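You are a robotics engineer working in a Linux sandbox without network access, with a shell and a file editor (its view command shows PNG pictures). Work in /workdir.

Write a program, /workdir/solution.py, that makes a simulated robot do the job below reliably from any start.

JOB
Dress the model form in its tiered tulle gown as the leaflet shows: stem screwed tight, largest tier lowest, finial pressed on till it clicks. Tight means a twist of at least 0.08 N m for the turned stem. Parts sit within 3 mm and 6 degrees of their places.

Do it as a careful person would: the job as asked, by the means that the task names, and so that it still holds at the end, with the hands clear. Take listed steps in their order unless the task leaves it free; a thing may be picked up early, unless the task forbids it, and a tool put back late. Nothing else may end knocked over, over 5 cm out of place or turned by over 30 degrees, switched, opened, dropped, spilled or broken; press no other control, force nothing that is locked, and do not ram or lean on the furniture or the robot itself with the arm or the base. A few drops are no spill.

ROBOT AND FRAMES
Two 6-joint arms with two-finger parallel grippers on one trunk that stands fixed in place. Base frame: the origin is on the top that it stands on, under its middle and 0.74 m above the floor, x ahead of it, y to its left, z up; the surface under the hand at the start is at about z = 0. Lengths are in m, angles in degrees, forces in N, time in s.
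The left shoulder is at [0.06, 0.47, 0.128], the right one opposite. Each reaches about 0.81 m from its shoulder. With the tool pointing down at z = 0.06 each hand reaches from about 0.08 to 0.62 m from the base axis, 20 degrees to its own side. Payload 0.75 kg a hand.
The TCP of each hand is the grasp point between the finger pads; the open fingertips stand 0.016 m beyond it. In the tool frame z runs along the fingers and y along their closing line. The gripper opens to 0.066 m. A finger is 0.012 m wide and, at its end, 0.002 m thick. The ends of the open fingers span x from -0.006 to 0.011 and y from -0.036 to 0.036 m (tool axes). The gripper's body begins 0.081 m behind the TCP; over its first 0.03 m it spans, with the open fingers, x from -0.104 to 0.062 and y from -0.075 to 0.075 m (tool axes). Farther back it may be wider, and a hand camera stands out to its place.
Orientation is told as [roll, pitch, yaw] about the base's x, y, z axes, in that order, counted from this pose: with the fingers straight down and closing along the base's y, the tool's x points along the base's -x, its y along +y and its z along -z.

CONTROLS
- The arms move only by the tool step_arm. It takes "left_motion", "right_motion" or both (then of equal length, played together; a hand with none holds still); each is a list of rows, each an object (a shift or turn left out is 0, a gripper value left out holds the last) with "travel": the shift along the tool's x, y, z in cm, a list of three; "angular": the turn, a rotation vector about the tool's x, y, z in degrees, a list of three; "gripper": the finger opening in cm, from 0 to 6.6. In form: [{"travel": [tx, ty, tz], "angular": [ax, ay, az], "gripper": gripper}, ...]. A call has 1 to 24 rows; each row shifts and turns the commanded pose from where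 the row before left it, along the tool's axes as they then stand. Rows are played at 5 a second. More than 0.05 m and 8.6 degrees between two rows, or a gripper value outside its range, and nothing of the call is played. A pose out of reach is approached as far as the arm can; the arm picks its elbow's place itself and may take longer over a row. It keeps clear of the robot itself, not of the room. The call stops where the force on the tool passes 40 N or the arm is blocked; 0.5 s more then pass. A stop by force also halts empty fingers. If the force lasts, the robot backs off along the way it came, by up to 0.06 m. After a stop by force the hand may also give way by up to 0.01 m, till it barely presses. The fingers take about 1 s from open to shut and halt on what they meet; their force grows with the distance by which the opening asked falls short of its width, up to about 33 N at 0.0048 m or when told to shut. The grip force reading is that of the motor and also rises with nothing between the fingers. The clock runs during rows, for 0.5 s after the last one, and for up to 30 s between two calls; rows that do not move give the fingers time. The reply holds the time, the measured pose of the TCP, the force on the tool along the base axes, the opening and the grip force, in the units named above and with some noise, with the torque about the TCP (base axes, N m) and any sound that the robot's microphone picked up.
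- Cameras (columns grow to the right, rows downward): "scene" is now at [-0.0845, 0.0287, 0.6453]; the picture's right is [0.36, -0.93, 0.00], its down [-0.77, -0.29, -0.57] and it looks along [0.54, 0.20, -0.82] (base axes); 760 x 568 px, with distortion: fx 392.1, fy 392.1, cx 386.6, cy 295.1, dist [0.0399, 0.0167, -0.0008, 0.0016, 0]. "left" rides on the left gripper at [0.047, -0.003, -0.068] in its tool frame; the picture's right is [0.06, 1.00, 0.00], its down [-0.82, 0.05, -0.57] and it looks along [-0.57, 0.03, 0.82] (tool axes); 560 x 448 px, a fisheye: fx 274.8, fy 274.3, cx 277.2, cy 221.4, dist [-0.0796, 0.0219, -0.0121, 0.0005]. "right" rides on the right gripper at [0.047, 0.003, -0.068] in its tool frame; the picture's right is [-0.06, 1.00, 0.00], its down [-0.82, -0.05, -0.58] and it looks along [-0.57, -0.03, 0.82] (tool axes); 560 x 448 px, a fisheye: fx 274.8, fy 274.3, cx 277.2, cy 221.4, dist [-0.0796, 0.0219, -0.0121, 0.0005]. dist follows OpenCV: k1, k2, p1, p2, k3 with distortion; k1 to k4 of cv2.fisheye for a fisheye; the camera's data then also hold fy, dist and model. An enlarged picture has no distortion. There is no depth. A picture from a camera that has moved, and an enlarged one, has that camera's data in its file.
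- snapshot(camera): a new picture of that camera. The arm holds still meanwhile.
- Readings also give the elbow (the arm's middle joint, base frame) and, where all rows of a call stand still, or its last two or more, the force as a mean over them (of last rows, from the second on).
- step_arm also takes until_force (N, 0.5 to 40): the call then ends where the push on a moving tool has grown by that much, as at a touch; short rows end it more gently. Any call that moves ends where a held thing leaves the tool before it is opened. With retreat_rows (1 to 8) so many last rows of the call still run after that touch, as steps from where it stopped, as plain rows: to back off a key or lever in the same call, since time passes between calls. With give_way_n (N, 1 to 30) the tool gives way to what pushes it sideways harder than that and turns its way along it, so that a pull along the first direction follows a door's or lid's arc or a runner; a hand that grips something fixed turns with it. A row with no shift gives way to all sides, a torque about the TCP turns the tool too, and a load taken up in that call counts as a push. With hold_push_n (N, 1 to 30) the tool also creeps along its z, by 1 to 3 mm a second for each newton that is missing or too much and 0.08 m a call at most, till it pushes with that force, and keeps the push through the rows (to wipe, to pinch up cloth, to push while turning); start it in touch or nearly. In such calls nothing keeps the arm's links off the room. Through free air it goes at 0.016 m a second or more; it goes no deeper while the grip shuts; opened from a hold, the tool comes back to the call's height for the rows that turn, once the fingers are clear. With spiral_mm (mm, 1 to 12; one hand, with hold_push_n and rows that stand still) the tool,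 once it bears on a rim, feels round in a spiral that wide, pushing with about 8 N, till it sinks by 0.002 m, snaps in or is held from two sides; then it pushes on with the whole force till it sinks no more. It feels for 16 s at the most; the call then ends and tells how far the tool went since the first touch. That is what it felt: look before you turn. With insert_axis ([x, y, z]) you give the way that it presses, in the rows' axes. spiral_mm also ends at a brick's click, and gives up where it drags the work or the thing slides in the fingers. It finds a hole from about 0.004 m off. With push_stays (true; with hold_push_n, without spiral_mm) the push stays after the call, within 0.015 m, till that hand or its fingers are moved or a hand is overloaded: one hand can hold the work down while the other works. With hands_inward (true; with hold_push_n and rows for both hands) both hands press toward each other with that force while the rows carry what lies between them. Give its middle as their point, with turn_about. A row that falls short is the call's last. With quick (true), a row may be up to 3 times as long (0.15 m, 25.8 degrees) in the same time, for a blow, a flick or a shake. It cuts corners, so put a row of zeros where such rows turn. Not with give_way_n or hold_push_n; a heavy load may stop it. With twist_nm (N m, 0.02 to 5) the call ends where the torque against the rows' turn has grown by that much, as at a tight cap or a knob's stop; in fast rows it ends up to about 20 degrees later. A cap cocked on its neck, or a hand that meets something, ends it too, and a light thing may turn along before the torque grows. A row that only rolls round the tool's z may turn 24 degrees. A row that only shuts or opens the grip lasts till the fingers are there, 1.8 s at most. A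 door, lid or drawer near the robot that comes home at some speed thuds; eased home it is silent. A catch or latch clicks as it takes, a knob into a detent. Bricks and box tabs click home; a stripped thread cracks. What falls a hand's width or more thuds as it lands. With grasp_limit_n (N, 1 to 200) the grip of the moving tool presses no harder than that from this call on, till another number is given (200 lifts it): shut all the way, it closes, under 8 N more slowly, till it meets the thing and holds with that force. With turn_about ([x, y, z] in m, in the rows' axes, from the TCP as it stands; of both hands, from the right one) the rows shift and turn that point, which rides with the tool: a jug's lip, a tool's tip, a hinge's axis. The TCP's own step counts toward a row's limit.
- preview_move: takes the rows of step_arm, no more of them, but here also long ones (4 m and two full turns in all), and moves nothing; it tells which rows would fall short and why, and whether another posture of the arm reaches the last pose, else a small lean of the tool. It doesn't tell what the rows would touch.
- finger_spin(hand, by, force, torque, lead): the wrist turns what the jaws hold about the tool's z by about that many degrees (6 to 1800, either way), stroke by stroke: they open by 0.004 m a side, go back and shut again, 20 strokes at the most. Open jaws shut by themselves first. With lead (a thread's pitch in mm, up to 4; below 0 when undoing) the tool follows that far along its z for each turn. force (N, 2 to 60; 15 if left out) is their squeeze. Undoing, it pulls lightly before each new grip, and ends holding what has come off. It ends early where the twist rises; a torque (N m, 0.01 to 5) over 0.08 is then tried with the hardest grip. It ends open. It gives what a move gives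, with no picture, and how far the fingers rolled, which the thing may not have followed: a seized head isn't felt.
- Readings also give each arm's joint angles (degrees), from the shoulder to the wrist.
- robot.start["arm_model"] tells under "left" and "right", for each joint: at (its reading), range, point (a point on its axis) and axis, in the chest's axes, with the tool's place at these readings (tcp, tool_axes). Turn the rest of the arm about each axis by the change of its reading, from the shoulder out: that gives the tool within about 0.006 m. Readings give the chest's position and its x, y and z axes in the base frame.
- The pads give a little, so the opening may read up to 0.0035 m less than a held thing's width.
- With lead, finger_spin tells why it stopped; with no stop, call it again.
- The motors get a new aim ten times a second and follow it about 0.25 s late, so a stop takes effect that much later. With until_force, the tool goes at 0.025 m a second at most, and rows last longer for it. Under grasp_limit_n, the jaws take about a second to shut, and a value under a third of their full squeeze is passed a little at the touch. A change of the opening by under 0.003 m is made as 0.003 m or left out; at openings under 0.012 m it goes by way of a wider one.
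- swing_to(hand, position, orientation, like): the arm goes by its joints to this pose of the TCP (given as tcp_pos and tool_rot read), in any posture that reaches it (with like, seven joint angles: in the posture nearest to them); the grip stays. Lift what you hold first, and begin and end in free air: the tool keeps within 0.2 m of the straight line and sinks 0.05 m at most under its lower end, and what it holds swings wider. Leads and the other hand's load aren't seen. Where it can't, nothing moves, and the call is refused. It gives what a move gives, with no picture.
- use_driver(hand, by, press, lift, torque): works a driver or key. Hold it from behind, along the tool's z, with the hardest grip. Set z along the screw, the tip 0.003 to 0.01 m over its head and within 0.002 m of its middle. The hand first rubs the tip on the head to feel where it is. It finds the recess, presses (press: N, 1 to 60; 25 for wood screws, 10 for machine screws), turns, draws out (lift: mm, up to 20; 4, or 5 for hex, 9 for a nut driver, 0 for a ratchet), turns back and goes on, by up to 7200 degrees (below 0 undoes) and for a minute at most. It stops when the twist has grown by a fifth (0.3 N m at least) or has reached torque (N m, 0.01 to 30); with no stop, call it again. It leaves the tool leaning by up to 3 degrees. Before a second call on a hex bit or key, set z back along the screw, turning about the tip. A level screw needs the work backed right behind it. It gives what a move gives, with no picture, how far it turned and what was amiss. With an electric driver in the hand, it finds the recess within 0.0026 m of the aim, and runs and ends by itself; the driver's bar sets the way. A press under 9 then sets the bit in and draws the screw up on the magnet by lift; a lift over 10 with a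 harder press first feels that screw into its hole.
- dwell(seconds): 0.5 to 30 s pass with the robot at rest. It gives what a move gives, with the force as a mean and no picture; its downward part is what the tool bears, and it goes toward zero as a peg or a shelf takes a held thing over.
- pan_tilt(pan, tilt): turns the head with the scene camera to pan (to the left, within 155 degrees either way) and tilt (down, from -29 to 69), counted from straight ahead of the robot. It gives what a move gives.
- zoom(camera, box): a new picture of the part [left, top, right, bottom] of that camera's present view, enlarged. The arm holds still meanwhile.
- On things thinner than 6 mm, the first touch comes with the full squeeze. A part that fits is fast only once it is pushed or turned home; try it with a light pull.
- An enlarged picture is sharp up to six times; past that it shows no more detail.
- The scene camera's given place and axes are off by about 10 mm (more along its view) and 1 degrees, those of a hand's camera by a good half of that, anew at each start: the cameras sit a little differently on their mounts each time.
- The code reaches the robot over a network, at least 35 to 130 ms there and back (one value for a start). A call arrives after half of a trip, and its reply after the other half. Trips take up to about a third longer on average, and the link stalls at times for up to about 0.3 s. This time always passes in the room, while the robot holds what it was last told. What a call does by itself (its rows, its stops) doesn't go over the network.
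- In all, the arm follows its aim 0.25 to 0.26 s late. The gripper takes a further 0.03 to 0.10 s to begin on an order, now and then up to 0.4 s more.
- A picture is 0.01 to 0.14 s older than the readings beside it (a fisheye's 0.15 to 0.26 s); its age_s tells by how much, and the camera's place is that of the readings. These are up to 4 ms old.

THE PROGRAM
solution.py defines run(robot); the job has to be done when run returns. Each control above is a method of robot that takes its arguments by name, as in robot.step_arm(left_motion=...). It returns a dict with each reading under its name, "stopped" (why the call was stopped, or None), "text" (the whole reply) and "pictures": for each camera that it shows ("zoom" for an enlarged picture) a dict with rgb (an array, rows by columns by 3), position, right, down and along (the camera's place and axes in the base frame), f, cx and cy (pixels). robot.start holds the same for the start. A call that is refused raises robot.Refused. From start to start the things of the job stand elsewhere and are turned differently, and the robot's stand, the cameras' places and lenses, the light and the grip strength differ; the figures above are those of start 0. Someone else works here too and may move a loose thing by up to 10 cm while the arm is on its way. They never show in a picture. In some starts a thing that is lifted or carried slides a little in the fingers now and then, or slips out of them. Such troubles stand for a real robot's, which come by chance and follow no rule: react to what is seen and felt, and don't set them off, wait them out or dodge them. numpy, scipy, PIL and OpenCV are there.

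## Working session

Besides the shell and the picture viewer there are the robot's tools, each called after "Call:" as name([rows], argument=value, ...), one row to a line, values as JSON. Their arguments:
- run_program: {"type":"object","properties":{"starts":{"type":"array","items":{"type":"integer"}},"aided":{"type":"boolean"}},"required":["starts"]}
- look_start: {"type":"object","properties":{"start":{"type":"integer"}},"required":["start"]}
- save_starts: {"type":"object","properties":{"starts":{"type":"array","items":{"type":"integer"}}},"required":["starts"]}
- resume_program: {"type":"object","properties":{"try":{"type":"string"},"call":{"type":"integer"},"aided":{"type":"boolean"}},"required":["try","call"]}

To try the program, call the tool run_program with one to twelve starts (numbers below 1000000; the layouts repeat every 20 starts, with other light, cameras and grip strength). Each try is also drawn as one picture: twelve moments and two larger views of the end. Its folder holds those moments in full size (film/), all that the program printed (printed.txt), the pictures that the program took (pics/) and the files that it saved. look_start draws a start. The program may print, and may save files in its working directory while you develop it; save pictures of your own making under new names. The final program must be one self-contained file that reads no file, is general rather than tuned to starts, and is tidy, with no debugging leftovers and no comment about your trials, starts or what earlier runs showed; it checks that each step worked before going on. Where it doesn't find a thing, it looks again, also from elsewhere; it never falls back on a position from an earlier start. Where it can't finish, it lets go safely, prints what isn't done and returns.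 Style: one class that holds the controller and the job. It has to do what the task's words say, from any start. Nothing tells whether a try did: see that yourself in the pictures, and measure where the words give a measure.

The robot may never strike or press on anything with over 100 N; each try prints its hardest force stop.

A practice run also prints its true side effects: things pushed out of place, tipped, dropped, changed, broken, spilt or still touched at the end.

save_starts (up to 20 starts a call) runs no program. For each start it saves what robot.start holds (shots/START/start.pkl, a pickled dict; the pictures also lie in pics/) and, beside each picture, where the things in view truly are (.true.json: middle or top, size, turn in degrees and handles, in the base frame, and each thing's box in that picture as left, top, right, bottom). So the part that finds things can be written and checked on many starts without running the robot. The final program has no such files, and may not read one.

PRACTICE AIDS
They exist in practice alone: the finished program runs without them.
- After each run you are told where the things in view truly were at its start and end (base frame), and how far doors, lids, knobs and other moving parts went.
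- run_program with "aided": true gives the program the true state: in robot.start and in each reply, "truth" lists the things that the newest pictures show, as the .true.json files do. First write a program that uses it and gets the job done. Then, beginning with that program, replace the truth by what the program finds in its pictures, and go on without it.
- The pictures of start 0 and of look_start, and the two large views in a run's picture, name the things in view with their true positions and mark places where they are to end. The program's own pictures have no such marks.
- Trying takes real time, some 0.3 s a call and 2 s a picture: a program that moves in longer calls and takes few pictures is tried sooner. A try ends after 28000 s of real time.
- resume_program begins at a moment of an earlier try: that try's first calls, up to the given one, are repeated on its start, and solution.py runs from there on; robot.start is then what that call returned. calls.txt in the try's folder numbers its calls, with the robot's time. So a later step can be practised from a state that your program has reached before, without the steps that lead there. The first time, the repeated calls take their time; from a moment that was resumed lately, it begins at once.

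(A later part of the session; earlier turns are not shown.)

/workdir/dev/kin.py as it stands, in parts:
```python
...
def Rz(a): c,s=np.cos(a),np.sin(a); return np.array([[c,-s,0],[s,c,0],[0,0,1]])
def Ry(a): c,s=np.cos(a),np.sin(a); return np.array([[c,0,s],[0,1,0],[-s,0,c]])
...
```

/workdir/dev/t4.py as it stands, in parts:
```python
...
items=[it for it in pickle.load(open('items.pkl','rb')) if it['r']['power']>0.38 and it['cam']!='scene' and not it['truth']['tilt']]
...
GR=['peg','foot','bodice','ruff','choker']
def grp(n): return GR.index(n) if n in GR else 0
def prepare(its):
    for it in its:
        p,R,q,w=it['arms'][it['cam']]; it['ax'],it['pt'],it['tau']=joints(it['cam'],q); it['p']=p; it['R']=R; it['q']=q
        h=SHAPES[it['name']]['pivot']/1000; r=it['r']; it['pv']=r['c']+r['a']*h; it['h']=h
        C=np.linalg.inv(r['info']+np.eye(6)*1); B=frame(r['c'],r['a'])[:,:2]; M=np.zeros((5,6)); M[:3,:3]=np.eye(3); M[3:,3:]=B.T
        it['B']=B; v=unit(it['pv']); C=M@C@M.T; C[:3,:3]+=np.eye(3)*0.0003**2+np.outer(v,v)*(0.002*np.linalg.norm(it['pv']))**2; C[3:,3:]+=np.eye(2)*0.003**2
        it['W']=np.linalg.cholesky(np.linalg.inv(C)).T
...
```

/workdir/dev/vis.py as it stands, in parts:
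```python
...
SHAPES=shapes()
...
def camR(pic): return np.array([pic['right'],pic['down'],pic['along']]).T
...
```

```bash
cd /workdir; cat dev/vis.py; cat dev/dims.json; cat dev/t4.py
```

```text
import numpy as np, cv2
from scipy.spatial.transform import Rotation as Rot
def unit(v): return v/np.linalg.norm(v,axis=-1,keepdims=True)
def turn(v): return cv2.Rodrigues(np.asarray(v,float))[0]
def peg(z,D): return [(D['pr'],z),(D['pr'],z+D['ph']-D['pc']),(D['pr']-D['pcr'],z+D['ph']),(0,z+D['ph'])]
DIM=dict(pr=5.9,ph=12,pc=2,pcr=2, hr=16,hh=16,hc=1,ringr=16.3,ringz=15.3, sr=17,sh=16,sc=1,s1=2,s2=14.3,sring=17.1,
  cr=16,ch=22,cc=1, fr=54,fz1=9,fr2=49,fz2=16,goldr=47.5,goldz=16.2,str=3.7,stc=0.8,sth=33,
  mr=13.8,mh=40,mc=1.2,mcr=1.5,g1=12,g2=15,g3=18,gr=12,mhole=4,
  nr=7.5,nz=72,nc=1,ncr=1,pinr=3,pinc=1,colr=11.5,colz=53,
  rr=12,rh=11,rhole=8,rz=4, kr=9.7,kh=8,khole=8,kout=11.6,
  ir=10,i1=13,ir1=5.8,i15=15.3,ir2=5,i2=17.3,ir3=7.5,i3=21,ir4=4,ih=26,ihole=3.2,ic=0.7)
def shapes(D=DIM):
    S={}
    # profile rows: (r, z); 'skip' vertices give no edge; 'soft' segments give no outline; rings are thin bright lines
    for n,H,R in (('largest',112,80),('large',92,75),('medium',79,64),('small',65,51)):
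        t=H-D['ph']
        S[n]=dict(profile=[(0,0),(R,0),(D['hr'],t-D['hh']),(D['hr'],t-D['hc']),(D['hr']-D['hc'],t)]+peg(t,D),skip=[1,2],soft=[1],rings=[(D['ringr'],t-D['ringz'])],pivot=t)
    t=76-D['ph']
    S['cage']=dict(profile=[(0,t-D['ch']),(D['cr'],t-D['ch']),(D['cr'],t-D['cc']),(D['cr']-D['cc'],t)]+peg(t,D),skip=[1],rings=[],pivot=t)
    S['sash']=dict(profile=[(0,0),(D['sr'],0),(D['sr'],D['sh']-D['sc']),(D['sr']-D['sc'],D['sh'])]+peg(D['sh'],D),skip=[1,2],rings=[(D['sring'],D['s1']),(D['sring'],D['s2'])],pivot=16)
    S['foot']=dict(profile=[(0,0),(D['fr'],0),(D['fr'],D['fz1']),(D['fr2'],D['fz2']),(D['str'],D['fz2']),(D['str'],D['sth']-D['stc']),(D['str']-D['stc'],D['sth']),(0,D['sth'])],skip=[3],rings=[(D['goldr'],D['goldz'])],pivot=16)
    S['stem']=dict(profile=[(0,8),(D['mhole'],8),(D['mhole'],0),(D['mr']-D['mcr'],0),(D['mr'],D['mc']),(D['mr'],D['g1']),(D['gr'],D['g2']),(D['mr'],D['g3']),(D['mr'],D['mh']-D['mc']),(D['mr']-D['mcr'],D['mh'])]+peg(D['mh'],D),skip=[1],soft=[1],rings=[],pivot=26)
    S['bodice']=dict(profile=[(0,D['colz']-1),(D['colr'],D['colz']-1),(D['colr'],D['colz']),(D['nr'],D['colz']),(D['nr'],D['nz']-D['nc']),(D['nr']-D['ncr'],D['nz']),(D['pinr'],D['nz']),(D['pinr'],80-D['pinc']),(D['pinr']-D['pinc'],80),(0,80)],skip=[1],rings=[],pivot=70)
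    S['ruff']=dict(profile=[(D['rhole'],0),(27,0),(D['rr'],D['rz']),(D['rr'],D['rh']),(D['rhole'],D['rh']),(D['rhole'],0)],skip=[1,5],soft=[1,4],rings=[],pivot=8)
    S['choker']=dict(profile=[(D['khole'],0),(D['kout'],0),(D['kout'],5),(D['kr'],D['kh']),(D['khole'],D['kh']),(D['khole'],0)],skip=[1,2,5],soft=[1,2,4],rings=[],pivot=5)
    S['finial']=dict(profile=[(0,8),(D['ihole'],8),(D['ihole'],0),(D['ir']-D['ic'],0),(D['ir'],D['ic']),(D['ir'],D['i1']),(D['ir1'],D['i15']),(D['ir2'],D['i2']),(D['ir3'],D['i3']),(D['ir4'],D['ih']),(0,D['ih'])],skip=[1],soft=[1],rings=[],pivot=10)
    return S
import os,json
if os.path.exists('/workdir/dev/dims.json'): DIM.update(json.load(open('/workdir/dev/dims.json')))
SHAPES=shapes()
def frame(c,a):
    u=-c+(c@a)*a
    u=unit(u) if np.linalg.norm(u)>1e-6 else unit(np.cross(a,[1,0.3,0.1]))
    return np.c_[u,np.cross(a,u),a]
def outline_local(sh,E,step):
    """points, tangents, ridge flags, ids in the part's frame (mm), eye at E (mm)"""
    pr=np.array(sh['profile'],float); P=[];T=[];K=[];I=[]
    circ=[(r,z,0,i) for i,(r,z) in enumerate(pr) if r>0 and i not in sh.get('skip',[])]+[(r,z,1,100+j) for j,(r,z) in enumerate(sh['rings'])]
    for r,z,k,i in circ:
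        n=int(np.clip(2*np.pi*r/step,12,90)); t=(np.arange(n)+0.5)*2*np.pi/n
        P.append(np.c_[r*np.cos(t),r*np.sin(t),np.full(n,z)]); T.append(np.c_[-np.sin(t),np.cos(t),np.zeros(n)]); K.append(np.full(n,k)); I.append(np.c_[np.full(n,i),np.full(n,-1.),t])
    for i in range(len(pr)-1):
        (r1,z1),(r2,z2)=pr[i],pr[i+1]
        if abs(z2-z1)<1e-6 or i in sh.get('soft',[]): continue
        cs=(r1+(r2-r1)/(z2-z1)*(E[2]-z1))/E[0]
        if abs(cs)>=1: continue
        n=max(1,int(np.hypot(r2-r1,z2-z1)/step)); s=(np.arange(n)+0.5)/n
        for sn in (np.sqrt(1-cs*cs),-np.sqrt(1-cs*cs)):
            r=r1+(r2-r1)*s; P.append(np.c_[r*cs,r*sn,z1+(z2-z1)*s]); T.append(np.tile([(r2-r1)*cs,(r2-r1)*sn,z2-z1],(n,1))); K.append(np.zeros(n)); I.append(np.c_[np.full(n,i),s,np.full(n,np.arctan2(sn,cs))])
    P,T,K,I=np.vstack(P),unit(np.vstack(T)),np.concatenate(K),np.vstack(I)
    # hidden points: the ray to the eye crosses a band of the profile
    d=unit(E-P); r1,z1,r2,z2=pr[:-1,0],pr[:-1,1],pr[1:,0],pr[1:,1]
    dz=np.where(abs(z2-z1)<1e-3,1e-3,z2-z1); m=(r2-r1)/dz
    g=r1+m*(P[:,2:]-z1); h=m*d[:,2:]
    A=(d[:,:2]**2).sum(1)[:,None]-h*h; B=(P[:,:2]*d[:,:2]).sum(1)[:,None]-g*h; C=(P[:,:2]**2).sum(1)[:,None]-g*g
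    disc=B*B-A*C; root=np.sqrt(np.maximum(disc,0)); hid=np.zeros(len(P),bool)
    for sg in (1,-1):
        t=(-B+sg*root)/np.where(abs(A)<1e-12,1e-12,A); s=(P[:,2:]+t*d[:,2:]-z1)/dz
        hid|=((disc>0)&(t>0.4)&(s>=0)&(s<=1)).any(1)
    return P[~hid],T[~hid],K[~hid]>0,I[~hid]
def outline(sh,c,a,step):
    F=frame(c,a); P,T,K,I=outline_local(sh,-F.T@c*1000,step)
    return c+P@F.T/1000,T@F.T,K,I
def pix(pic,P): return P[...,:2]/P[...,2:]*pic['f']+[pic['cx'],pic['cy']]
def prep(pic):
    if 'tone' not in pic: pic['tone']=np.log(pic['rgb'].astype('f4')+25)
    return pic['tone']
def profiles(pic,u,n,ridge,reach,width,linew,blur=1.0):
    """edge strength along each normal, offsets -reach..reach"""
    tone=prep(pic); sp=max(blur/1.5,0.5)
    key=('blur',round(blur,1))
    if key not in pic: pic[key]=cv2.GaussianBlur(tone,(0,0),blur)
    k=max(1,int(round(linew/sp))); m=int(reach/sp); d=np.arange(-m-k,m+k+1)*sp; t=np.c_[-n[:,1],n[:,0]]
    acc=0
    for w in (-width,0,width):
        q=(u[:,None]+d[None,:,None]*n[:,None]+w*t[:,None]).astype('f4')
        acc=acc+cv2.remap(pic[key],q[...,0],q[...,1],cv2.INTER_LINEAR,borderMode=cv2.BORDER_REPLICATE)/3
    N=acc.shape[1]
    g=np.linalg.norm(acc[:,k+1:N-k+1]-acc[:,k-1:N-k-1],axis=2)/(2*sp)*blur*2.5
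    v=acc.mean(2); l=np.minimum(v[:,k:-k]-v[:,:-2*k],v[:,k:-k]-v[:,2*k:]); l2=v[:,k:-k]-(v[:,:-2*k]+v[:,2*k:])/2
    rd=np.where(l>0,np.maximum(l2,0),0)*1.7
    return d[k:-k],np.where(ridge[:,None],rd,g)
def peaks(d,s,floor):
    a,b,c=s[:,:-2],s[:,1:-1],s[:,2:]; is_=(b>a)&(b>=c)&(b>floor)
    off=d[1:-1]+(d[1]-d[0])*0.5*(a-c)/np.minimum(a-2*b+c,-1e-9)
    return np.where(is_,off,0),np.where(is_,b,0)
def samples(pic,sh,c,a,hide=None,gap=6):
    mm=(c+a*sh['pivot']/1000)[2]*1000/pic['f']
    P,T,K,I=outline(sh,c,a,max(gap*mm,0.6)); u=pix(pic,P); t=unit(pix(pic,P+T*1e-5)-u); n=np.c_[t[:,1],-t[:,0]]
    H,W=pic['rgb'].shape[:2]; ok=(u>3).all(1)&(u<[W-4,H-4]).all(1)&(P[:,2]>0.01)
    if hide is not None: ok&=~hide(P,u)
    return P[ok],u[ok],n[ok],K[ok],I[ok],mm
def coarse(pic,sh,c,a,reach,hide=None,scales=(1,),top=1):
    """best shifts of the outline over the picture; reach in m"""
    tone=prep(pic); out=[]; pv=c+a*sh['pivot']/1000
    mm=pv[2]*1000/pic['f']; k=min(1,mm/sh.get('cell',0.5))
    sm=cv2.GaussianBlur(cv2.resize(tone,None,fx=k,fy=k,interpolation=cv2.INTER_AREA),(0,0),0.8)
    gx,gy=cv2.Sobel(sm,cv2.CV_32F,1,0)/8,cv2.Sobel(sm,cv2.CV_32F,0,1)/8
    xx,yy,xy=(gx*gx).sum(2),(gy*gy).sum(2),(gx*gy).sum(2); den=xx+yy+0.02**2
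    R=int(reach*1000/mm*k)+1
    A=np.pad(cv2.GaussianBlur(np.dstack([(xx-yy)/den,2*xy/den]),(0,0),1.0),((R,R+1),(R,R+1),(0,0)))
    for s in scales:
        c2=c+pv*(s-1); P,u,n,K,I,_=samples(pic,sh,c2,a,hide,gap=2/k)
        if len(P)<10: continue
        q=np.round((u+0.5)*k-0.5).astype(int); w=np.c_[n[:,0]**2-n[:,1]**2,2*n[:,0]*n[:,1]].astype('f4')
        acc=np.zeros((2*R+1,2*R+1),'f4')
        for (x,y),wi in zip(q,w): acc+=A[y:y+2*R+1,x:x+2*R+1]@wi
        acc/=len(q)
        for _ in range(top):
            y,x=np.unravel_index(acc.argmax(),acc.shape); sc=acc[y,x]; acc[max(0,y-4):y+5,max(0,x-4):x+5]=-1
            out.append((sc,c2+np.r_[(x-R)/k,(y-R)/k,0]*pv[2]*s/pic['f']))
    out.sort(key=lambda t:-t[0]); return out
def refine(pic,sh,c,a,sig_t=0.005,sig_a=0.07,hide=None,start=1.0,prior=None):
    c0,a0=prior if prior else (c,a); h=sh['pivot']/1000; p0=c0+a0*h
    mm=(c+a*h)[2]*1000/pic['f']
    sig=[max(start/mm*0.7**i,0.7) for i in range(14)]; sig=[s for i,s in enumerate(sig) if i<2 or sig[i-2]>0.7]
    for s in sig:
        P,u,n,K,I,mm=samples(pic,sh,c,a,hide)
        if len(P)<12: return None
        blur=float(np.clip(s/3,1,2.5).round()) 
        d,st=profiles(pic,u,n,K,3*s+2,2,max(0.7/mm,2),blur); off,amp=peaks(d,st,0.035)
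        amp=amp/(amp+0.15); pv=c+a*h
        g=np.c_[n,-(n*P[:,:2]).sum(1)/P[:,2]]*pic['f']/P[:,2:]
        J=np.c_[g,np.cross(P-pv,g)]
        W0=np.r_[np.full(3,sig_t**-2),np.full(3,sig_a**-2)]; r0=np.r_[p0-pv,np.cross(a,a0)]
        x=np.zeros(6)
        for it in range(3):
            e=off-(J@x)[:,None]; w=amp*np.exp(-0.5*(e/s)**2); tot=w.sum(1); tgt=(w*off).sum(1)/(tot+1e-9)
            wt=tot/(tot+0.1)/max(s,1)**2/4
            Hs=(J*wt[:,None]).T@J; x=np.linalg.solve(Hs+np.diag(W0),(J*wt[:,None]).T@tgt+W0*r0)
        a=turn(x[3:])@a; c=pv+x[:3]-a*h
    near=((amp>0)&(abs(off-(J@x)[:,None])<max(1.0,0.12/mm)))
    return dict(c=c,a=a,score=near.any(1).mean(),power=(amp*near).max(1).mean(),info=Hs,n=len(P),obs=(u+n*tgt[:,None],n,wt*4,I,K))
def find(pic,sh,c,a,reach=0.015,sig_t=0.01,sig_a=0.07,hide=None,scales=(0.92,1,1.08),tries=3):
    best=None
    for sc,c2 in coarse(pic,sh,c,a,reach,hide,scales,2)[:tries]:
        r=refine(pic,sh,c2,a,sig_t,sig_a,hide)
        if r and (best is None or r['power']>best['power']): best=r; r['coarse']=sc
    return best
def camR(pic): return np.array([pic['right'],pic['down'],pic['along']]).T
def draw(pic,sh,c,a,im=None,col=(0,255,0),hide=None,z=2):
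    if im is None: im=cv2.resize((255*(pic['rgb']/255.)**0.7).astype('u1'),None,fx=z,fy=z,interpolation=cv2.INTER_CUBIC)
    P,u,n,K,I,mm=samples(pic,sh,c,a,hide)
    for p,k in zip((u+0.5)*z-0.5,K): cv2.circle(im,tuple((p*16).round().astype(int).tolist()),16,(255,0,0) if k else col,-1,cv2.LINE_AA,4)
    return im
def crop(pic,sh,c,a,im,z=2,m=15):
    u=samples(pic,sh,c,a)[1]*z
    if len(u)==0: return im
    lo,hi=u.min(0)-m*z,u.max(0)+m*z; s=int((hi-lo).max()); ce=(lo+hi)/2
    return cv2.getRectSubPix(im,(s,s),tuple(ce))
NAMES={'model form foot':'foot','turned stem':'stem','hoop cage':'cage','largest tulle tier':'largest','large tulle tier':'large','medium tulle tier':'medium','small tulle tier':'small','satin sash':'sash','model bodice':'bodice','neck ruff':'ruff','pearl choker':'choker','neck finial':'finial'}
HEIGHT=dict(foot=33,stem=52,cage=76,largest=112,large=92,medium=79,small=65,sash=28,bodice=80,ruff=11,choker=8,finial=26)
def true_pose(t):
    n=NAMES[t['name']]; y,k=np.radians([t['yaw'],t['tilt']])
    a=np.array([np.sin(y)*np.sin(k),-np.cos(y)*np.sin(k),np.cos(k)])
    return np.array(t['centre'])-a*HEIGHT[n]/2000,a
{"pr": 6.041, "ph": 12.136, "pc": 2.099, "pcr": 2.04, "hr": 16.0, "hh": 16.0, "hc": 0.787, "ringr": 16.415, "ringz": 15.28, "sr": 17.178, "sh": 16.0, "sc": 0.995, "s1": 0.828, "s2": 14.663, "sring": 17.214, "cr": 16.241, "ch": 22.0, "cc": 0.803, "fr": 54.453, "fz1": 9.997, "fr2": 48.619, "fz2": 16.0, "goldr": 47.5, "goldz": 15.746, "str": 3.52, "stc": 0.622, "sth": 32.534, "mr": 13.63, "mh": 40.0, "mc": 1.087, "mcr": 0.85, "g1": 12.088, "g2": 15.398, "g3": 18.002, "gr": 11.905, "mhole": 4.063, "nr": 7.5, "nz": 72.147, "nc": 1.111, "ncr": 1.251, "pinr": 2.934, "pinc": 0.945, "colr": 12.001, "colz": 52.881, "rr": 12.0, "rh": 11.0, "rhole": 7.845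, "rz": 3.491, "kr": 9.7, "kh": 8.215, "khole": 7.945, "kout": 11.6, "ir": 10.0, "i1": 12.725, "ir1": 5.778, "i15": 15.024, "ir2": 5.017, "i2": 16.881, "ir3": 7.659, "i3": 21.073, "ir4": 4.723, "ih": 26.0, "ihole": 3.173, "ic": 0.119}import pickle,sys,time,json
from vis import *
import kin
from scipy.optimize import least_squares
np.set_printoptions(precision=2, suppress=True, linewidth=200)
items=[it for it in pickle.load(open('items.pkl','rb')) if it['r']['power']>0.38 and it['cam']!='scene' and not it['truth']['tilt']]
for it in items: del it['pic']['rgb']
def joints(side,q):
    q=np.radians(q); sg=-1 if side=='left' else 1; s=kin.shoulder(side)
    A=kin.Rz(sg*q[0]); R1=A@kin.Ry(q[1]); e=s+R1@[0.05955,0,0.3]; R2=R1@kin.Ry(q[3]); w=e+R2[:,2]*0.3
    R3=R2@kin.Rz(sg*q[4]); R=R3@kin.Ry(q[5])
    ax=np.array([[0,0,1],A[:,1],A[:,1],R2[:,2],R3[:,1],R[:,2]]); pt=np.array([s,s,e,w,w,w])
    ms=[((s+e)/2,0.8,2),((e+w)/2,0.55,3),(w+R[:,2]*0.09,0.7,6)]
    tau=np.array([sum(ax[j]@np.cross(c-pt[j],[0,0,-9.8*m]) for c,m,k in ms if j<k) for j in range(6)])
    return ax,pt,tau
GR=['peg','foot','bodice','ruff','choker']
def grp(n): return GR.index(n) if n in GR else 0
def prepare(its):
    for it in its:
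        p,R,q,w=it['arms'][it['cam']]; it['ax'],it['pt'],it['tau']=joints(it['cam'],q); it['p']=p; it['R']=R; it['q']=q
        h=SHAPES[it['name']]['pivot']/1000; r=it['r']; it['pv']=r['c']+r['a']*h; it['h']=h
        C=np.linalg.inv(r['info']+np.eye(6)*1); B=frame(r['c'],r['a'])[:,:2]; M=np.zeros((5,6)); M[:3,:3]=np.eye(3); M[3:,3:]=B.T
        it['B']=B; v=unit(it['pv']); C=M@C@M.T; C[:3,:3]+=np.eye(3)*0.0003**2+np.outer(v,v)*(0.002*np.linalg.norm(it['pv']))**2; C[3:,3:]+=np.eye(2)*0.003**2
        it['W']=np.linalg.cholesky(np.linalg.inv(C)).T
def campose(it,x,mode):
    d=x[:6].copy()
    if 'sag' in mode: d+=x[12:18]*it['tau']
    if 'lash' in mode: d+=x[18:24]*np.tanh(it['tau']/0.05)
    R=camR(it['pic']); p=np.array(it['pic']['position']); p=p+R@x[6:9]; R=R@turn(x[9:12])
    if 'sin' in mode: qq=np.radians(np.delete(it['q'],2)); d+=x[24:30]*np.sin(qq)+x[30:36]*np.cos(qq)
    for j in range(5,-1,-1):
        Q=turn(it['ax'][j]*d[j]); p=it['pt'][j]+Q@(p-it['pt'][j]); R=Q@R
    if 'base' in mode: Q=turn(x[36:39]); s=it['pt'][0]; p=s+Q@(p-s)+x[39:42]; R=Q@R
    return p,R
NP=42
def resid(it,x,sc,mode,raw=False):
    p,R=campose(it,x,mode); c=np.r_[it['truth']['centre'][:2],it['h']+sc[5+grp(it['name'])]]
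    e=np.r_[R.T@(c-p)-it['pv']*(1+sc[grp(it['name'])]),it['B'].T@np.cross(it['r']['a'],R[2])]
    return np.r_[R@e[:3]*1000,np.degrees(R@it['B']@e[3:])[:2]] if raw else it['W']@e
if __name__=='__main__':
  prepare(items)
  sets={}
  for it in items: sets.setdefault((it['run'][4:],it['cam']),[]).append(it)
  sig=np.r_[[0.05]*6,[0.006]*3,[0.012]*3,[0.02]*6,[0.01]*6,[0.02]*12,[0.01]*3,[0.003]*3]
  for mode in sys.argv[1:]:
    print('==',mode)
    for k,its in sets.items():
        if k[1]=='right' and 'R' not in mode: continue
        f=lambda x:np.r_[np.concatenate([resid(it,x,x[NP:],mode) for it in its]),x[:NP]/sig,x[NP:NP+5]/0.02,x[NP+5:]/0.0005]
        r=least_squares(f,np.zeros(NP+10),loss='soft_l1',x_scale=0.01,max_nfev=12); x=r.x
        E=np.array([resid(it,x,x[NP:],mode,True) for it in its])
        print(k,len(its),'cost/n %.2f'%(r.cost/len(its)),'mad',1.48*np.median(abs(E),0),'off',np.degrees(x[:6]),'mount',x[6:9]*1000,np.degrees(x[9:12]),'\n    scale%',x[NP:NP+5]*100,x[NP+5:]*1000,*(['sag',np.degrees(x[12:18])] if 'sag' in mode else []),*(['lash',np.degrees(x[18:24])] if 'lash' in mode else []),*(['sin',np.degrees(x[24:36])] if 'sin' in mode else []),*(['base',np.degrees(x[36:39]),x[39:42]*1000] if 'base' in mode else []))
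```

```bash
cd /workdir/dev; cat t2.py; cat e4.py; python3 -c "
import pickle
it=pickle.load(open('items.pkl','rb'))
from collections import Counter
print(Counter((i['run'],i['cam']) for i in it))
print(it[0].keys(), it[0]['truth'])
"; cat ../runs/007_start0/calls.txt | head -20; ls ../runs/007_start0
```

```text
import pickle,sys,time
import vis
from vis import *; from logmont import sheet
from scipy.optimize import least_squares
from scipy.sparse import lil_matrix
np.set_printoptions(precision=2, suppress=True, linewidth=200)
items=[]
for f in ('005_start0','007_start0','007_start10','007_start14'):
  L=pickle.load(open(f'/workdir/runs/{f}/log.pkl','rb'))
  for i,e in enumerate(L):
    pic=e['pic']
    if 'model' in pic or e['tag'] not in NAMES: continue
    t=e['alltruth'][e['tag']]; n=NAMES[e['tag']]; sh=SHAPES[n]; c,a=true_pose(t); R=camR(pic)
    if (R.T@(c-pic['position']))[2]<0.04 or not (abs(pix(pic,R.T@(c+a*sh['pivot']/1000-pic['position']))-280)<400).all(): print('skip',f,i,n); continue
    if t['tilt']:
        best=[]
        for y in np.radians(np.arange(0,360,15)):
            a=np.array([np.cos(y),np.sin(y),0]); c=t['centre']-a*HEIGHT[n]/2000
            r=coarse(pic,sh,R.T@(c-pic['position']),R.T@a,0.025)
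            if r: best.append((r[0][0],r[0][1],R.T@a))
        best.sort(key=lambda t:-t[0]); rs=[find(pic,sh,b[1],b[2],0.004,sig_a=0.12) for b in best[:4]]; rs=[r for r in rs if r]
        r=max(rs,key=lambda r:r['power']) if rs else None
    else:
        r=find(pic,sh,R.T@(c-pic['position']),R.T@a,0.03,sig_a=0.1 if e['cam']!='scene' else 0.02)
    for k in [k for k in pic if k=='tone' or isinstance(k,tuple)]: del pic[k]
    if r: items.append(dict(run=f,i=i,name=n,cam=e['cam'],pic=pic,r=r,truth=t,arms=e['arms']))
pickle.dump(items,open('/workdir/dev/items.pkl','wb'))
for n in SHAPES: print(n,np.sort([it['r']['power'] for it in items if it['name']==n]))
sel=[it for n in('finial','stem','foot') for it in sorted([it for it in items if it['name']==n and it['cam']!='scene'],key=lambda it:-it['r']['power']*it['r']['n'])[:3]]
sheet([crop(it['pic'],SHAPES[it['name']],it['r']['c'],it['r']['a'],draw(it['pic'],SHAPES[it['name']],it['r']['c'],it['r']['a'])) for it in sel],'/workdir/view/a.png',3,520)
import sys; sys.path.insert(0,'/workdir/dev')
from lib0 import *
import kin
from vis import NAMES
def run(robot):
    G=Rig(robot); rng=np.random.default_rng(int(robot.start['left_tcp_pos'][0]*1e4))
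    G.A['left'].go([0.25,0.7,0.3],rmat([0,0,0])); G.A['right'].go([0.35,-0.45,0.25],rmat([0,0,0]))
    G.snap('scene'); T0={n:t for n,t in G.truth.items() if n in NAMES}
    for n,t in T0.items(): G.zoom('scene',np.r_[t['centre'][:2],t['foot_top_z'][1]-0.015],0.06,n)
    for side,N in (('left',36),('right',12)):
        a=G.A[side]; sh=kin.shoulder(side); done=0
        a.go(np.r_[0.3,0.3*np.sign(sh[1]),0.22])
        while done<N:
            n=rng.choice(list(T0)); t=T0[n]; c=np.r_[t['centre'][:2],t['foot_top_z'][1]]
            az=np.degrees(np.arctan2(c[1]-sh[1],c[0]-sh[0]))
            tilt=rng.normal(0,0.25,3)*[1,1,0]*(rng.random()<0.6)
            R=Rot.from_rotvec(tilt).as_matrix()@rmat([0,0,az+rng.uniform(-100,100)])
            p=c-R[:,2]*rng.choice([0.04,0.06,0.1,0.15,0.25])+rng.normal(0,0.015,3)*[1,1,0]
            need=max([u['foot_top_z'][1]+0.045 for u in T0.values() if np.linalg.norm(np.array(u['centre'][:2])-p[:2])<0.06+u['size'][0]/2]+[0.05])
            up=np.r_[p[:2],max(p[2],0.17)]
            if p[2]<need or p[0]>0.44 or np.linalg.norm(p[:2]-sh[:2])<0.22 or np.linalg.norm(p[:2])<0.2 or not kin.ok(kin.ik(side,up,R),5) or not kin.ok(kin.ik(side,up+[0,0,0.015],R),5) or not kin.ok(kin.ik(side,p,R),5): continue
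            if kin.ik(side,p,R)[5]<25: continue
            u0=np.r_[a.cp[:2],max(a.cp[2],0.17)]; dv=Rot.from_matrix(a.cR.T@R).as_rotvec()
            if abs(kin.ik(side,up,R)[6]-a.q[6])>150 or not all(kin.ok(kin.ik(side,u0+(up-u0)*s,a.cR@Rot.from_rotvec(dv*s).as_matrix()),4) and np.linalg.norm((u0+(up-u0)*s-sh)[:2])>0.2 for s in np.linspace(0,1,9)): continue
            a.go(u0); a.go(up,R); a.go(p,R,still=3); done+=1
            cam=G.cam(side); k=0
            for m in [n]+sorted([m for m in T0 if m!=n],key=lambda m:np.linalg.norm(np.array(T0[m]['centre'])-p)):
                u=T0[m]; P=np.r_[u['centre'][:2],u['foot_top_z'][1]-min(0.015,u['foot_top_z'][1]/2)]; px=project(cam,P)[0]; dist=np.linalg.norm(P-cam['position'])
                if (m==n or (abs(px[0]-280)<170 and 40<px[1]<170)) and dist<0.4 and k<3:
                    G.zoom(side,P,(0.065 if 'foot' in m else 0.035 if 'stem' in m else 0.025)+0.008+0.07*dist,m); k+=1
        a.go(np.r_[a.cp[:2],max(a.cp[2],0.17)]); a.go([0.3,0.3*np.sign(sh[1]),0.22],rmat([0,0,0]))
        for w in (0.066,0.04,0.02,0.0):
            a.go(a.cp,grip=w,still=5); G.keep(robot.zoom(camera=side,box=[150,130,410,300]),side,'fingers')
        a.go([0.3,0.55*np.sign(sh[1]),0.25],grip=0.066)
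    G.save()
Counter({('007_start10', 'left'): 68, ('007_start0', 'left'): 58, ('007_start14', 'left'): 56, ('005_start0', 'left'): 40, ('007_start10', 'right'): 20, ('007_start14', 'right'): 17, ('007_start0', 'right'): 16, ('005_start0', 'scene'): 12, ('007_start0', 'scene'): 12, ('007_start10', 'scene'): 12, ('007_start14', 'scene'): 12, ('005_start0', 'right'): 8})
dict_keys(['run', 'i', 'name', 'cam', 'pic', 'r', 'truth', 'arms']) {'name': 'largest tulle tier', 'centre': [0.391, 0.477, 0.056], 'size': [0.16, 0.16, 0.112], 'yaw': -140.0, 'tilt': 0, 'foot_top_z': [0.0, 0.112]}
1 2.6 s step_arm
2 3.8 s step_arm
3 4.0 s snapshot
4 4.1 s zoom
5 4.2 s zoom
6 4.2 s zoom
7 4.3 s zoom
8 4.4 s zoom
9 4.5 s zoom
10 4.6 s zoom
11 4.7 s zoom
12 4.7 s zoom
13 4.9 s zoom
14 4.9 s zoom
15 5.0 s zoom
16 8.4 s step_arm
17 9.2 s step_arm
18 11.4 s step_arm
19 12.8 s step_arm
20 12.8 s zoom
calls.txt
film
film.png
log.pkl
pics
printed.txt
solution.py
```

```bash
cd /workdir/dev; cat > t5.py <<'EOF'
import pickle,sys,time,json
from vis import *
import kin
from t4 import items,prepare,GR,grp
np.set_printoptions(precision=2, suppress=True, linewidth=220)
prepare(items)
def rv(v): return Rot.from_rotvec(v).as_matrix()
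BLK=dict(off=(6,.05),mt=(3,.006),mr=(3,.012),sag=(6,.02),lash=(6,.01),gain=(6,.02),s1=(6,.02),c1=(6,.02),s2=(6,.01),c2=(6,.01),br=(3,.02),bt=(3,.01),up=(3,.005),upr=(3,.02),fo=(3,.005),forr=(3,.02),wr=(3,.005),wrr=(3,.02),wrot=(3,.02),sc=(5,.01),dz=(5,.0005),obj=(24,.0003),f=(1,.01),pp=(2,0.01))
class Set:
    def __init__(s,its,blocks):
        s.its=its; g=lambda k:np.array([it[k] for it in its])
        s.ax,s.pt,s.tau,s.pv,s.B,s.W,s.h=[g(k) for k in('ax','pt','tau','pv','B','W','h')]
        s.q=np.radians(np.delete(g('q'),2,1)); s.cR=np.array([camR(it['pic']) for it in its]); s.cp=np.array([it['pic']['position'] for it in its])
        s.g=np.array([grp(it['name']) for it in its]); s.o=np.array([list(SHAPES).index(it['name']) for it in its]); s.c=np.array([it['truth']['centre'][:2] for it in its]); s.a=np.array([it['r']['a'] for it in its])
        az=[kin.Rz((-1 if it['cam']=='left' else 1)*q[0]) for it,q in zip(its,s.q)]
        s.R1=np.array([A@kin.Ry(q[1]) for A,q in zip(az,s.q)]); s.R2=np.array([A@kin.Ry(q[1]+q[2]) for A,q in zip(az,s.q)]); s.R3=np.array([R@kin.Rz((-1 if it['cam']=='left' else 1)*q[3]) for R,q,it in zip(s.R2,s.q,its)])
        s.sl={};i=0;sig=[]
        for b in blocks: n,sg=BLK[b]; s.sl[b]=slice(i,i+n); i+=n; sig+=[sg]*n
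        s.sig=np.array(sig)
    def res(s,x,raw=False):
        P={b:(x[s.sl[b]] if b in s.sl else np.zeros(BLK[b][0])) for b in BLK}
        d=P['off']+P['sag']*s.tau+P['lash']*np.tanh(s.tau/0.05)+P['gain']*(s.q-s.q.mean(0))+P['s1']*np.sin(s.q)+P['c1']*np.cos(s.q)+P['s2']*np.sin(2*s.q)+P['c2']*np.cos(2*s.q)
        p=s.cp+s.cR@P['mt']; R=s.cR@rv(P['mr'])
        def app(Q,pt,t=0):
            nonlocal p,R
            p=pt+np.einsum('nij,nj->ni',Q,p-pt)+t; R=Q@R
        for j in range(5,-1,-1):
            app(rv(s.ax[:,j]*d[:,j:j+1]),s.pt[:,j])
            if j==4: app(rv(s.R3@P['wrr']),s.pt[:,j],s.R3@P['wr'])
            if j==3: app(rv(s.R2@P['forr']),s.pt[:,2],s.R2@P['fo'])
            if j==2: app(rv(s.R1@P['upr']),s.pt[:,1],s.R1@P['up'])
        app(np.tile(rv(P['br']),(len(p),1,1)),s.pt[:,0],P['bt'])
        R=rv(P['wrot'])@R
        c=np.c_[s.c+P['obj'].reshape(12,2)[s.o],s.h+P['dz'][s.g]]
        pv=s.pv*(1+P['sc'][s.g])[:,None]*[1+P['f'][0],1+P['f'][0],1]
        e=np.c_[np.einsum('nji,nj->ni',R,c-p)-pv,np.einsum('nji,nj->ni',s.B,np.cross(s.a,R[:,2]))]
        if raw: return np.c_[np.einsum('nij,nj->ni',R,e[:,:3])*1000,np.degrees(np.einsum('nij,nj->ni',R@s.B,e[:,3:]))[:,:2]]
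        return np.einsum('nij,nj->ni',s.W,e)
    def fit(s):
        x=np.zeros(len(s.sig))
        for it in range(25):
            r=s.res(x); m=(r**2).sum(1); k=max(np.median(m)*2,8); w=np.repeat(1/(1+m/k),5)
            J=np.stack([(s.res(x+1e-6*e)-r).ravel()/1e-6 for e in np.eye(len(x))],1)
            H=(J*w[:,None]).T@J+np.diag(s.sig**-2); dx=-np.linalg.solve(H,(J*w[:,None]).T@r.ravel()+x/s.sig**2); x+=dx
            if abs(dx).max()<2e-5: break
        s.x=x; s.sd=np.sqrt(np.diag(np.linalg.inv(H))); s.m=m; return x
sets={}
for it in items: sets.setdefault((it['run'][4:],it['cam']),[]).append(it)
if __name__=='__main__':
  for mode in sys.argv[1:]:
    print('==',mode); bl=mode.split(',')
    for k,its in sets.items():
        if k[1]=='right' and 'R' not in bl: continue
        S=Set(its,['off','mt','mr','sc','dz','obj']+[b for b in bl if b in BLK]); x=S.fit(); E=S.res(x,True)
        print(k,len(its),'med chi2 %.1f'%np.median(S.m),'mad',1.48*np.median(abs(E),0), *([] if 'q' in bl else [f"\n     {b} {x[sl]*(1000 if b in('mt','bt','up','fo','wr','dz') else 100 if b in('sc','gain','f') else 57.3)} +- {S.sd[sl]*(1000 if b in('mt','bt','up','fo','wr','dz') else 100 if b in('sc','gain','f') else 57.3)}" for b,sl in S.sl.items() if b not in('obj','dz','sc')]))
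EOF
python3 t5.py q q,bt q,br q,sag q,lash q,gain q,s1,c1 q,s2,c2 q,up,fo,wr q,upr,forr,wrr q,f q,bt,sag q,bt,br q,bt,gain q,bt,lash
```

```text
== q
('start0', 'left') 71 med chi2 28.5 mad [1.37 1.17 2.22 0.79 0.74]
('start10', 'left') 57 med chi2 2.6 mad [0.41 0.25 1.04 0.42 0.47]
('start14', 'left') 29 med chi2 5.6 mad [0.69 0.39 0.66 0.52 0.47]
== q,bt
('start0', 'left') 71 med chi2 2.5 mad [0.38 0.35 0.88 0.39 0.45]
('start10', 'left') 57 med chi2 1.4 mad [0.32 0.23 1.11 0.33 0.48]
('start14', 'left') 29 med chi2 2.0 mad [0.2  0.23 0.36 0.35 0.41]
== q,br
('start0', 'left') 71 med chi2 25.8 mad [0.96 1.05 1.62 0.75 1.47]
('start10', 'left') 57 med chi2 1.6 mad [0.39 0.27 1.18 0.44 0.41]
('start14', 'left') 29 med chi2 5.1 mad [0.65 0.29 0.67 0.42 0.54]
== q,sag
('start0', 'left') 71 med chi2 20.0 mad [1.34 1.24 1.5  0.47 0.61]
('start10', 'left') 57 med chi2 2.4 mad [0.43 0.26 1.07 0.45 0.58]
('start14', 'left') 29 med chi2 5.7 mad [0.63 0.36 0.73 0.56 0.47]
== q,lash
('start0', 'left') 71 med chi2 25.4 mad [1.19 1.1  2.39 0.78 0.73]
('start10', 'left') 57 med chi2 2.5 mad [0.48 0.3  1.   0.45 0.51]
('start14', 'left') 29 med chi2 5.5 mad [0.59 0.3  0.57 0.56 0.45]
== q,gain
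('start0', 'left') 71 med chi2 11.8 mad [0.68 0.79 1.75 0.54 0.69]
('start10', 'left') 57 med chi2 2.2 mad [0.41 0.21 1.09 0.43 0.5 ]
('start14', 'left') 29 med chi2 5.0 mad [0.45 0.36 0.54 0.51 0.51]
== q,s1,c1
('start0', 'left') 71 med chi2 12.5 mad [0.7  0.71 1.72 0.56 0.63]
('start10', 'left') 57 med chi2 2.3 mad [0.39 0.24 1.03 0.43 0.52]
('start14', 'left') 29 med chi2 3.6 mad [0.44 0.28 0.76 0.46 0.53]
== q,s2,c2
('start0', 'left') 71 med chi2 12.8 mad [0.81 0.67 1.51 0.59 0.67]
('start10', 'left') 57 med chi2 2.0 mad [0.43 0.24 1.08 0.43 0.54]
('start14', 'left') 29 med chi2 4.0 mad [0.47 0.32 0.77 0.51 0.47]
== q,up,fo,wr
('start0', 'left') 71 med chi2 16.6 mad [1.05 1.15 1.05 0.38 0.45]
('start10', 'left') 57 med chi2 2.3 mad [0.43 0.21 1.16 0.37 0.52]
('start14', 'left') 29 med chi2 5.4 mad [0.57 0.35 0.41 0.45 0.41]
== q,upr,forr,wrr
('start0', 'left') 71 med chi2 28.1 mad [1.13 1.32 2.23 0.78 0.82]
('start10', 'left') 57 med chi2 2.4 mad [0.42 0.32 0.96 0.44 0.46]
('start14', 'left') 29 med chi2 4.9 mad [0.61 0.22 0.55 0.45 0.54]
== q,f
('start0', 'left') 71 med chi2 29.4 mad [1.36 1.21 2.08 0.84 0.81]
('start10', 'left') 57 med chi2 2.6 mad [0.4  0.25 1.04 0.41 0.47]
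('start14', 'left') 29 med chi2 5.6 mad [0.67 0.38 0.83 0.51 0.48]
== q,bt,sag
('start0', 'left') 71 med chi2 2.1 mad [0.41 0.35 0.7  0.4  0.43]
('start10', 'left') 57 med chi2 1.3 mad [0.29 0.22 1.17 0.31 0.48]
('start14', 'left') 29 med chi2 1.6 mad [0.2  0.21 0.57 0.32 0.39]
== q,bt,br
('start0', 'left') 71 med chi2 2.4 mad [0.38 0.35 0.98 0.37 0.5 ]
('start10', 'left') 57 med chi2 1.1 mad [0.3  0.24 0.89 0.36 0.38]
('start14', 'left') 29 med chi2 1.4 mad [0.16 0.22 0.28 0.26 0.41]
== q,bt,gain
('start0', 'left') 71 med chi2 2.3 mad [0.37 0.34 0.9  0.44 0.43]
('start10', 'left') 57 med chi2 1.2 mad [0.28 0.2  1.16 0.32 0.47]
('start14', 'left') 29 med chi2 1.6 mad [0.21 0.2  0.54 0.34 0.42]
== q,bt,lash
('start0', 'left') 71 med chi2 2.4 mad [0.38 0.36 0.87 0.4  0.44]
('start10', 'left') 57 med chi2 1.4 mad [0.33 0.21 1.14 0.32 0.51]
('start14', 'left') 29 med chi2 2.0 mad [0.2  0.21 0.37 0.35 0.41]
```

```bash
cd /workdir/dev; python3 t5.py bt,br,R bt,br,sag,lash; python3 t5.py q,bt,br,sag q,bt,br,lash q,bt,br,gain q,bt,br,up,fo,wr q,bt,br,upr,forr,wrr q,bt,br,s1,c1 q,bt,br,f q,bt,br,sag,lash,gain,up,fo,wr,upr,forr,wrr,s1,c1,s2,c2,f
```

```text
== bt,br,R
('start0', 'left') 71 med chi2 2.4 mad [0.38 0.35 0.98 0.37 0.5 ] 
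     off [ 0.54 -0.04 -0.28 -2.39 -3.3   0.99] +- [1.06 0.14 0.06 0.04 0.05 0.66] 
     mt [-0.6  -2.38 -0.15] +- [0.59 0.23 0.27] 
     mr [-0.01 -0.01  0.08] +- [0.04 0.38 0.54] 
     bt [-12.84   2.51  -0.7 ] +- [0.28 0.26 0.48] 
     br [0.07 0.07 0.09] +- [0.09 0.1  1.06]
('start0', 'right') 19 med chi2 1.5 mad [0.23 0.24 0.66 0.48 0.46] 
     off [ 0.08 -0.14  0.03 -0.44  0.11  0.86] +- [1.07 0.59 0.19 0.09 0.11 0.7 ] 
     mt [ -0.62   0.26 -10.67] +- [0.68 0.44 0.8 ] 
     mr [-0.06 -0.1  -0.01] +- [0.09 0.39 0.55] 
     bt [1.04 0.25 0.28] +- [0.76 1.04 1.35] 
     br [-0.    0.25  0.01] +- [0.54 0.32 1.06]
('start10', 'left') 57 med chi2 1.1 mad [0.3  0.24 0.89 0.36 0.38] 
     off [-0.86 -0.1  -0.36  2.94 -0.02  2.54] +- [1.06 0.18 0.07 0.03 0.06 0.66] 
     mt [ 3.87  1.49 -8.39] +- [0.62 0.27 0.36] 
     mr [ 0.01 -0.25 -0.04] +- [0.06 0.38 0.54] 
     bt [-1.42 -1.05 -0.31] +- [0.32 0.29 0.65] 
     br [ 0.06  0.28 -0.14] +- [0.11 0.12 1.06]
('start10', 'right') 18 med chi2 1.6 mad [0.4  0.37 1.18 0.16 0.4 ] 
     off [ 1.41 -0.1  -0.38 -5.09 -2.07 -0.49] +- [1.07 0.42 0.16 0.07 0.09 0.67] 
     mt [ 2.24 -0.37 -2.16] +- [0.69 0.54 0.71] 
     mr [-0.08 -0.18 -0.19] +- [0.09 0.39 0.55] 
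     bt [-9.45  2.43  1.49] +- [0.73 0.96 1.45] 
     br [-0.38  0.42  0.22] +- [0.32 0.21 1.06]
('start14', 'left') 29 med chi2 1.4 mad [0.16 0.22 0.28 0.26 0.41] 
     off [-1.82  0.07 -0.18  6.25  0.11  2.41] +- [1.07 0.23 0.11 0.04 0.09 0.67] 
     mt [ 0.05  1.62 -7.93] +- [0.67 0.37 0.46] 
     mr [0.28 0.11 0.25] +- [0.08 0.39 0.55] 
     bt [-0.82 -4.28  0.14] +- [0.35 0.34 0.81] 
     br [ 0.29  0.11 -0.29] +- [0.12 0.16 1.06]
('start14', 'right') 17 med chi2 1.4 mad [0.4  0.4  0.77 0.16 0.25] 
     off [-0.01 -0.4   0.2  -0.02  0.94  4.62] +- [1.07 0.47 0.16 0.07 0.12 0.67] 
     mt [-1.87 -8.64 -7.2 ] +- [0.75 0.57 0.54] 
     mr [-0.34  0.1   0.43] +- [0.09 0.39 0.54] 
     bt [ 4.32 -0.36  0.46] +- [0.81 0.78 1.27] 
     br [-0.28  0.25 -0.  ] +- [0.33 0.25 1.06]
== bt,br,sag,lash
('start0', 'left') 71 med chi2 2.3 mad [0.4  0.35 0.82 0.35 0.47] 
     off [ 0.55 -0.24 -0.38 -2.4  -3.34  0.98] +- [1.06 0.59 0.58 0.04 0.06 0.66] 
     mt [-0.62 -2.1  -0.42] +- [0.59 0.62 0.9 ] 
     mr [-0.   -0.02  0.1 ] +- [0.05 0.38 0.54] 
     bt [-12.68   2.35  -1.35] +- [0.29 0.28 1.19] 
     br [0.08 0.09 0.09] +- [0.09 0.1  1.06] 
     sag [ 0.    0.02  0.08 -0.05 -0.08  0.  ] +- [1.15 0.01 0.06 0.47 0.35 1.15] 
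     lash [ 0.   -0.01 -0.02  0.01 -0.03  0.  ] +- [0.57 0.56 0.56 0.05 0.04 0.57]
('start10', 'left') 57 med chi2 1.1 mad [0.28 0.2  1.   0.34 0.38] 
     off [-0.86 -0.1  -0.43  2.93 -0.01  2.56] +- [1.06 0.61 0.6  0.04 0.08 0.66] 
     mt [ 3.86  1.24 -8.05] +- [0.62 0.76 1.05] 
     mr [ 0.   -0.24 -0.04] +- [0.06 0.38 0.54] 
     bt [-1.42 -1.03  0.08] +- [0.36 0.3  1.42] 
     br [ 0.04  0.25 -0.14] +- [0.11 0.12 1.06] 
     sag [ 0.    0.01  0.03  0.19 -0.47  0.  ] +- [1.15 0.02 0.08 0.47 0.53 1.15] 
     lash [ 0.   -0.   -0.02 -0.    0.05  0.  ] +- [0.57 0.56 0.56 0.04 0.04 0.57]
('start14', 'left') 29 med chi2 1.0 mad [0.16 0.18 0.33 0.27 0.41] 
     off [-1.83 -0.21  0.06  6.26  0.14  2.41] +- [1.07 0.64 0.71 0.04 0.1  0.67] 
     mt [-0.    1.63 -7.87] +- [0.67 0.71 0.9 ] 
     mr [0.29 0.13 0.27] +- [0.08 0.39 0.55] 
     bt [-0.6  -4.4  -0.21] +- [0.38 0.36 1.49] 
     br [ 0.3   0.17 -0.29] +- [0.12 0.17 1.06] 
     sag [ 0.    0.04 -0.08  0.23  0.34  0.  ] +- [1.15 0.03 0.15 0.47 0.55 1.15] 
     lash [ 0.   -0.01  0.   -0.03 -0.03  0.  ] +- [0.57 0.56 0.56 0.06 0.06 0.57]
== q,bt,br,sag
('start0', 'left') 71 med chi2 2.3 mad [0.39 0.36 0.81 0.36 0.48]
('start10', 'left') 57 med chi2 1.1 mad [0.29 0.23 0.88 0.36 0.38]
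('start14', 'left') 29 med chi2 1.3 mad [0.15 0.18 0.33 0.26 0.42]
== q,bt,br,lash
('start0', 'left') 71 med chi2 2.3 mad [0.38 0.36 0.97 0.36 0.5 ]
('start10', 'left') 57 med chi2 1.1 mad [0.3  0.23 0.9  0.36 0.37]
('start14', 'left') 29 med chi2 1.3 mad [0.15 0.22 0.28 0.24 0.38]
== q,bt,br,gain
('start0', 'left') 71 med chi2 2.3 mad [0.35 0.36 0.96 0.38 0.47]
('start10', 'left') 57 med chi2 1.1 mad [0.3  0.23 0.88 0.34 0.39]
('start14', 'left') 29 med chi2 1.1 mad [0.16 0.2  0.36 0.28 0.42]
== q,bt,br,up,fo,wr
('start0', 'left') 71 med chi2 2.3 mad [0.4  0.35 0.74 0.39 0.47]
('start10', 'left') 57 med chi2 1.1 mad [0.27 0.22 0.87 0.36 0.38]
('start14', 'left') 29 med chi2 1.2 mad [0.17 0.19 0.32 0.28 0.46]
== q,bt,br,upr,forr,wrr
('start0', 'left') 71 med chi2 2.4 mad [0.33 0.35 0.84 0.42 0.52]
('start10', 'left') 57 med chi2 1.1 mad [0.3  0.25 0.87 0.4  0.37]
('start14', 'left') 29 med chi2 1.1 mad [0.17 0.23 0.27 0.31 0.44]
== q,bt,br,s1,c1
('start0', 'left') 71 med chi2 2.3 mad [0.34 0.35 0.94 0.39 0.46]
('start10', 'left') 57 med chi2 1.1 mad [0.29 0.22 0.78 0.36 0.35]
('start14', 'left') 29 med chi2 1.0 mad [0.14 0.19 0.3  0.24 0.39]
== q,bt,br,f
('start0', 'left') 71 med chi2 2.4 mad [0.38 0.37 0.83 0.4  0.49]
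('start10', 'left') 57 med chi2 1.1 mad [0.3  0.24 0.86 0.37 0.37]
('start14', 'left') 29 med chi2 1.5 mad [0.15 0.21 0.22 0.24 0.41]
== q,bt,br,sag,lash,gain,up,fo,wr,upr,forr,wrr,s1,c1,s2,c2,f
('start0', 'left') 71 med chi2 2.0 mad [0.33 0.32 0.7  0.39 0.49]
('start10', 'left') 57 med chi2 1.1 mad [0.32 0.17 0.85 0.38 0.38]
('start14', 'left') 29 med chi2 1.0 mad [0.13 0.17 0.24 0.21 0.39]
```

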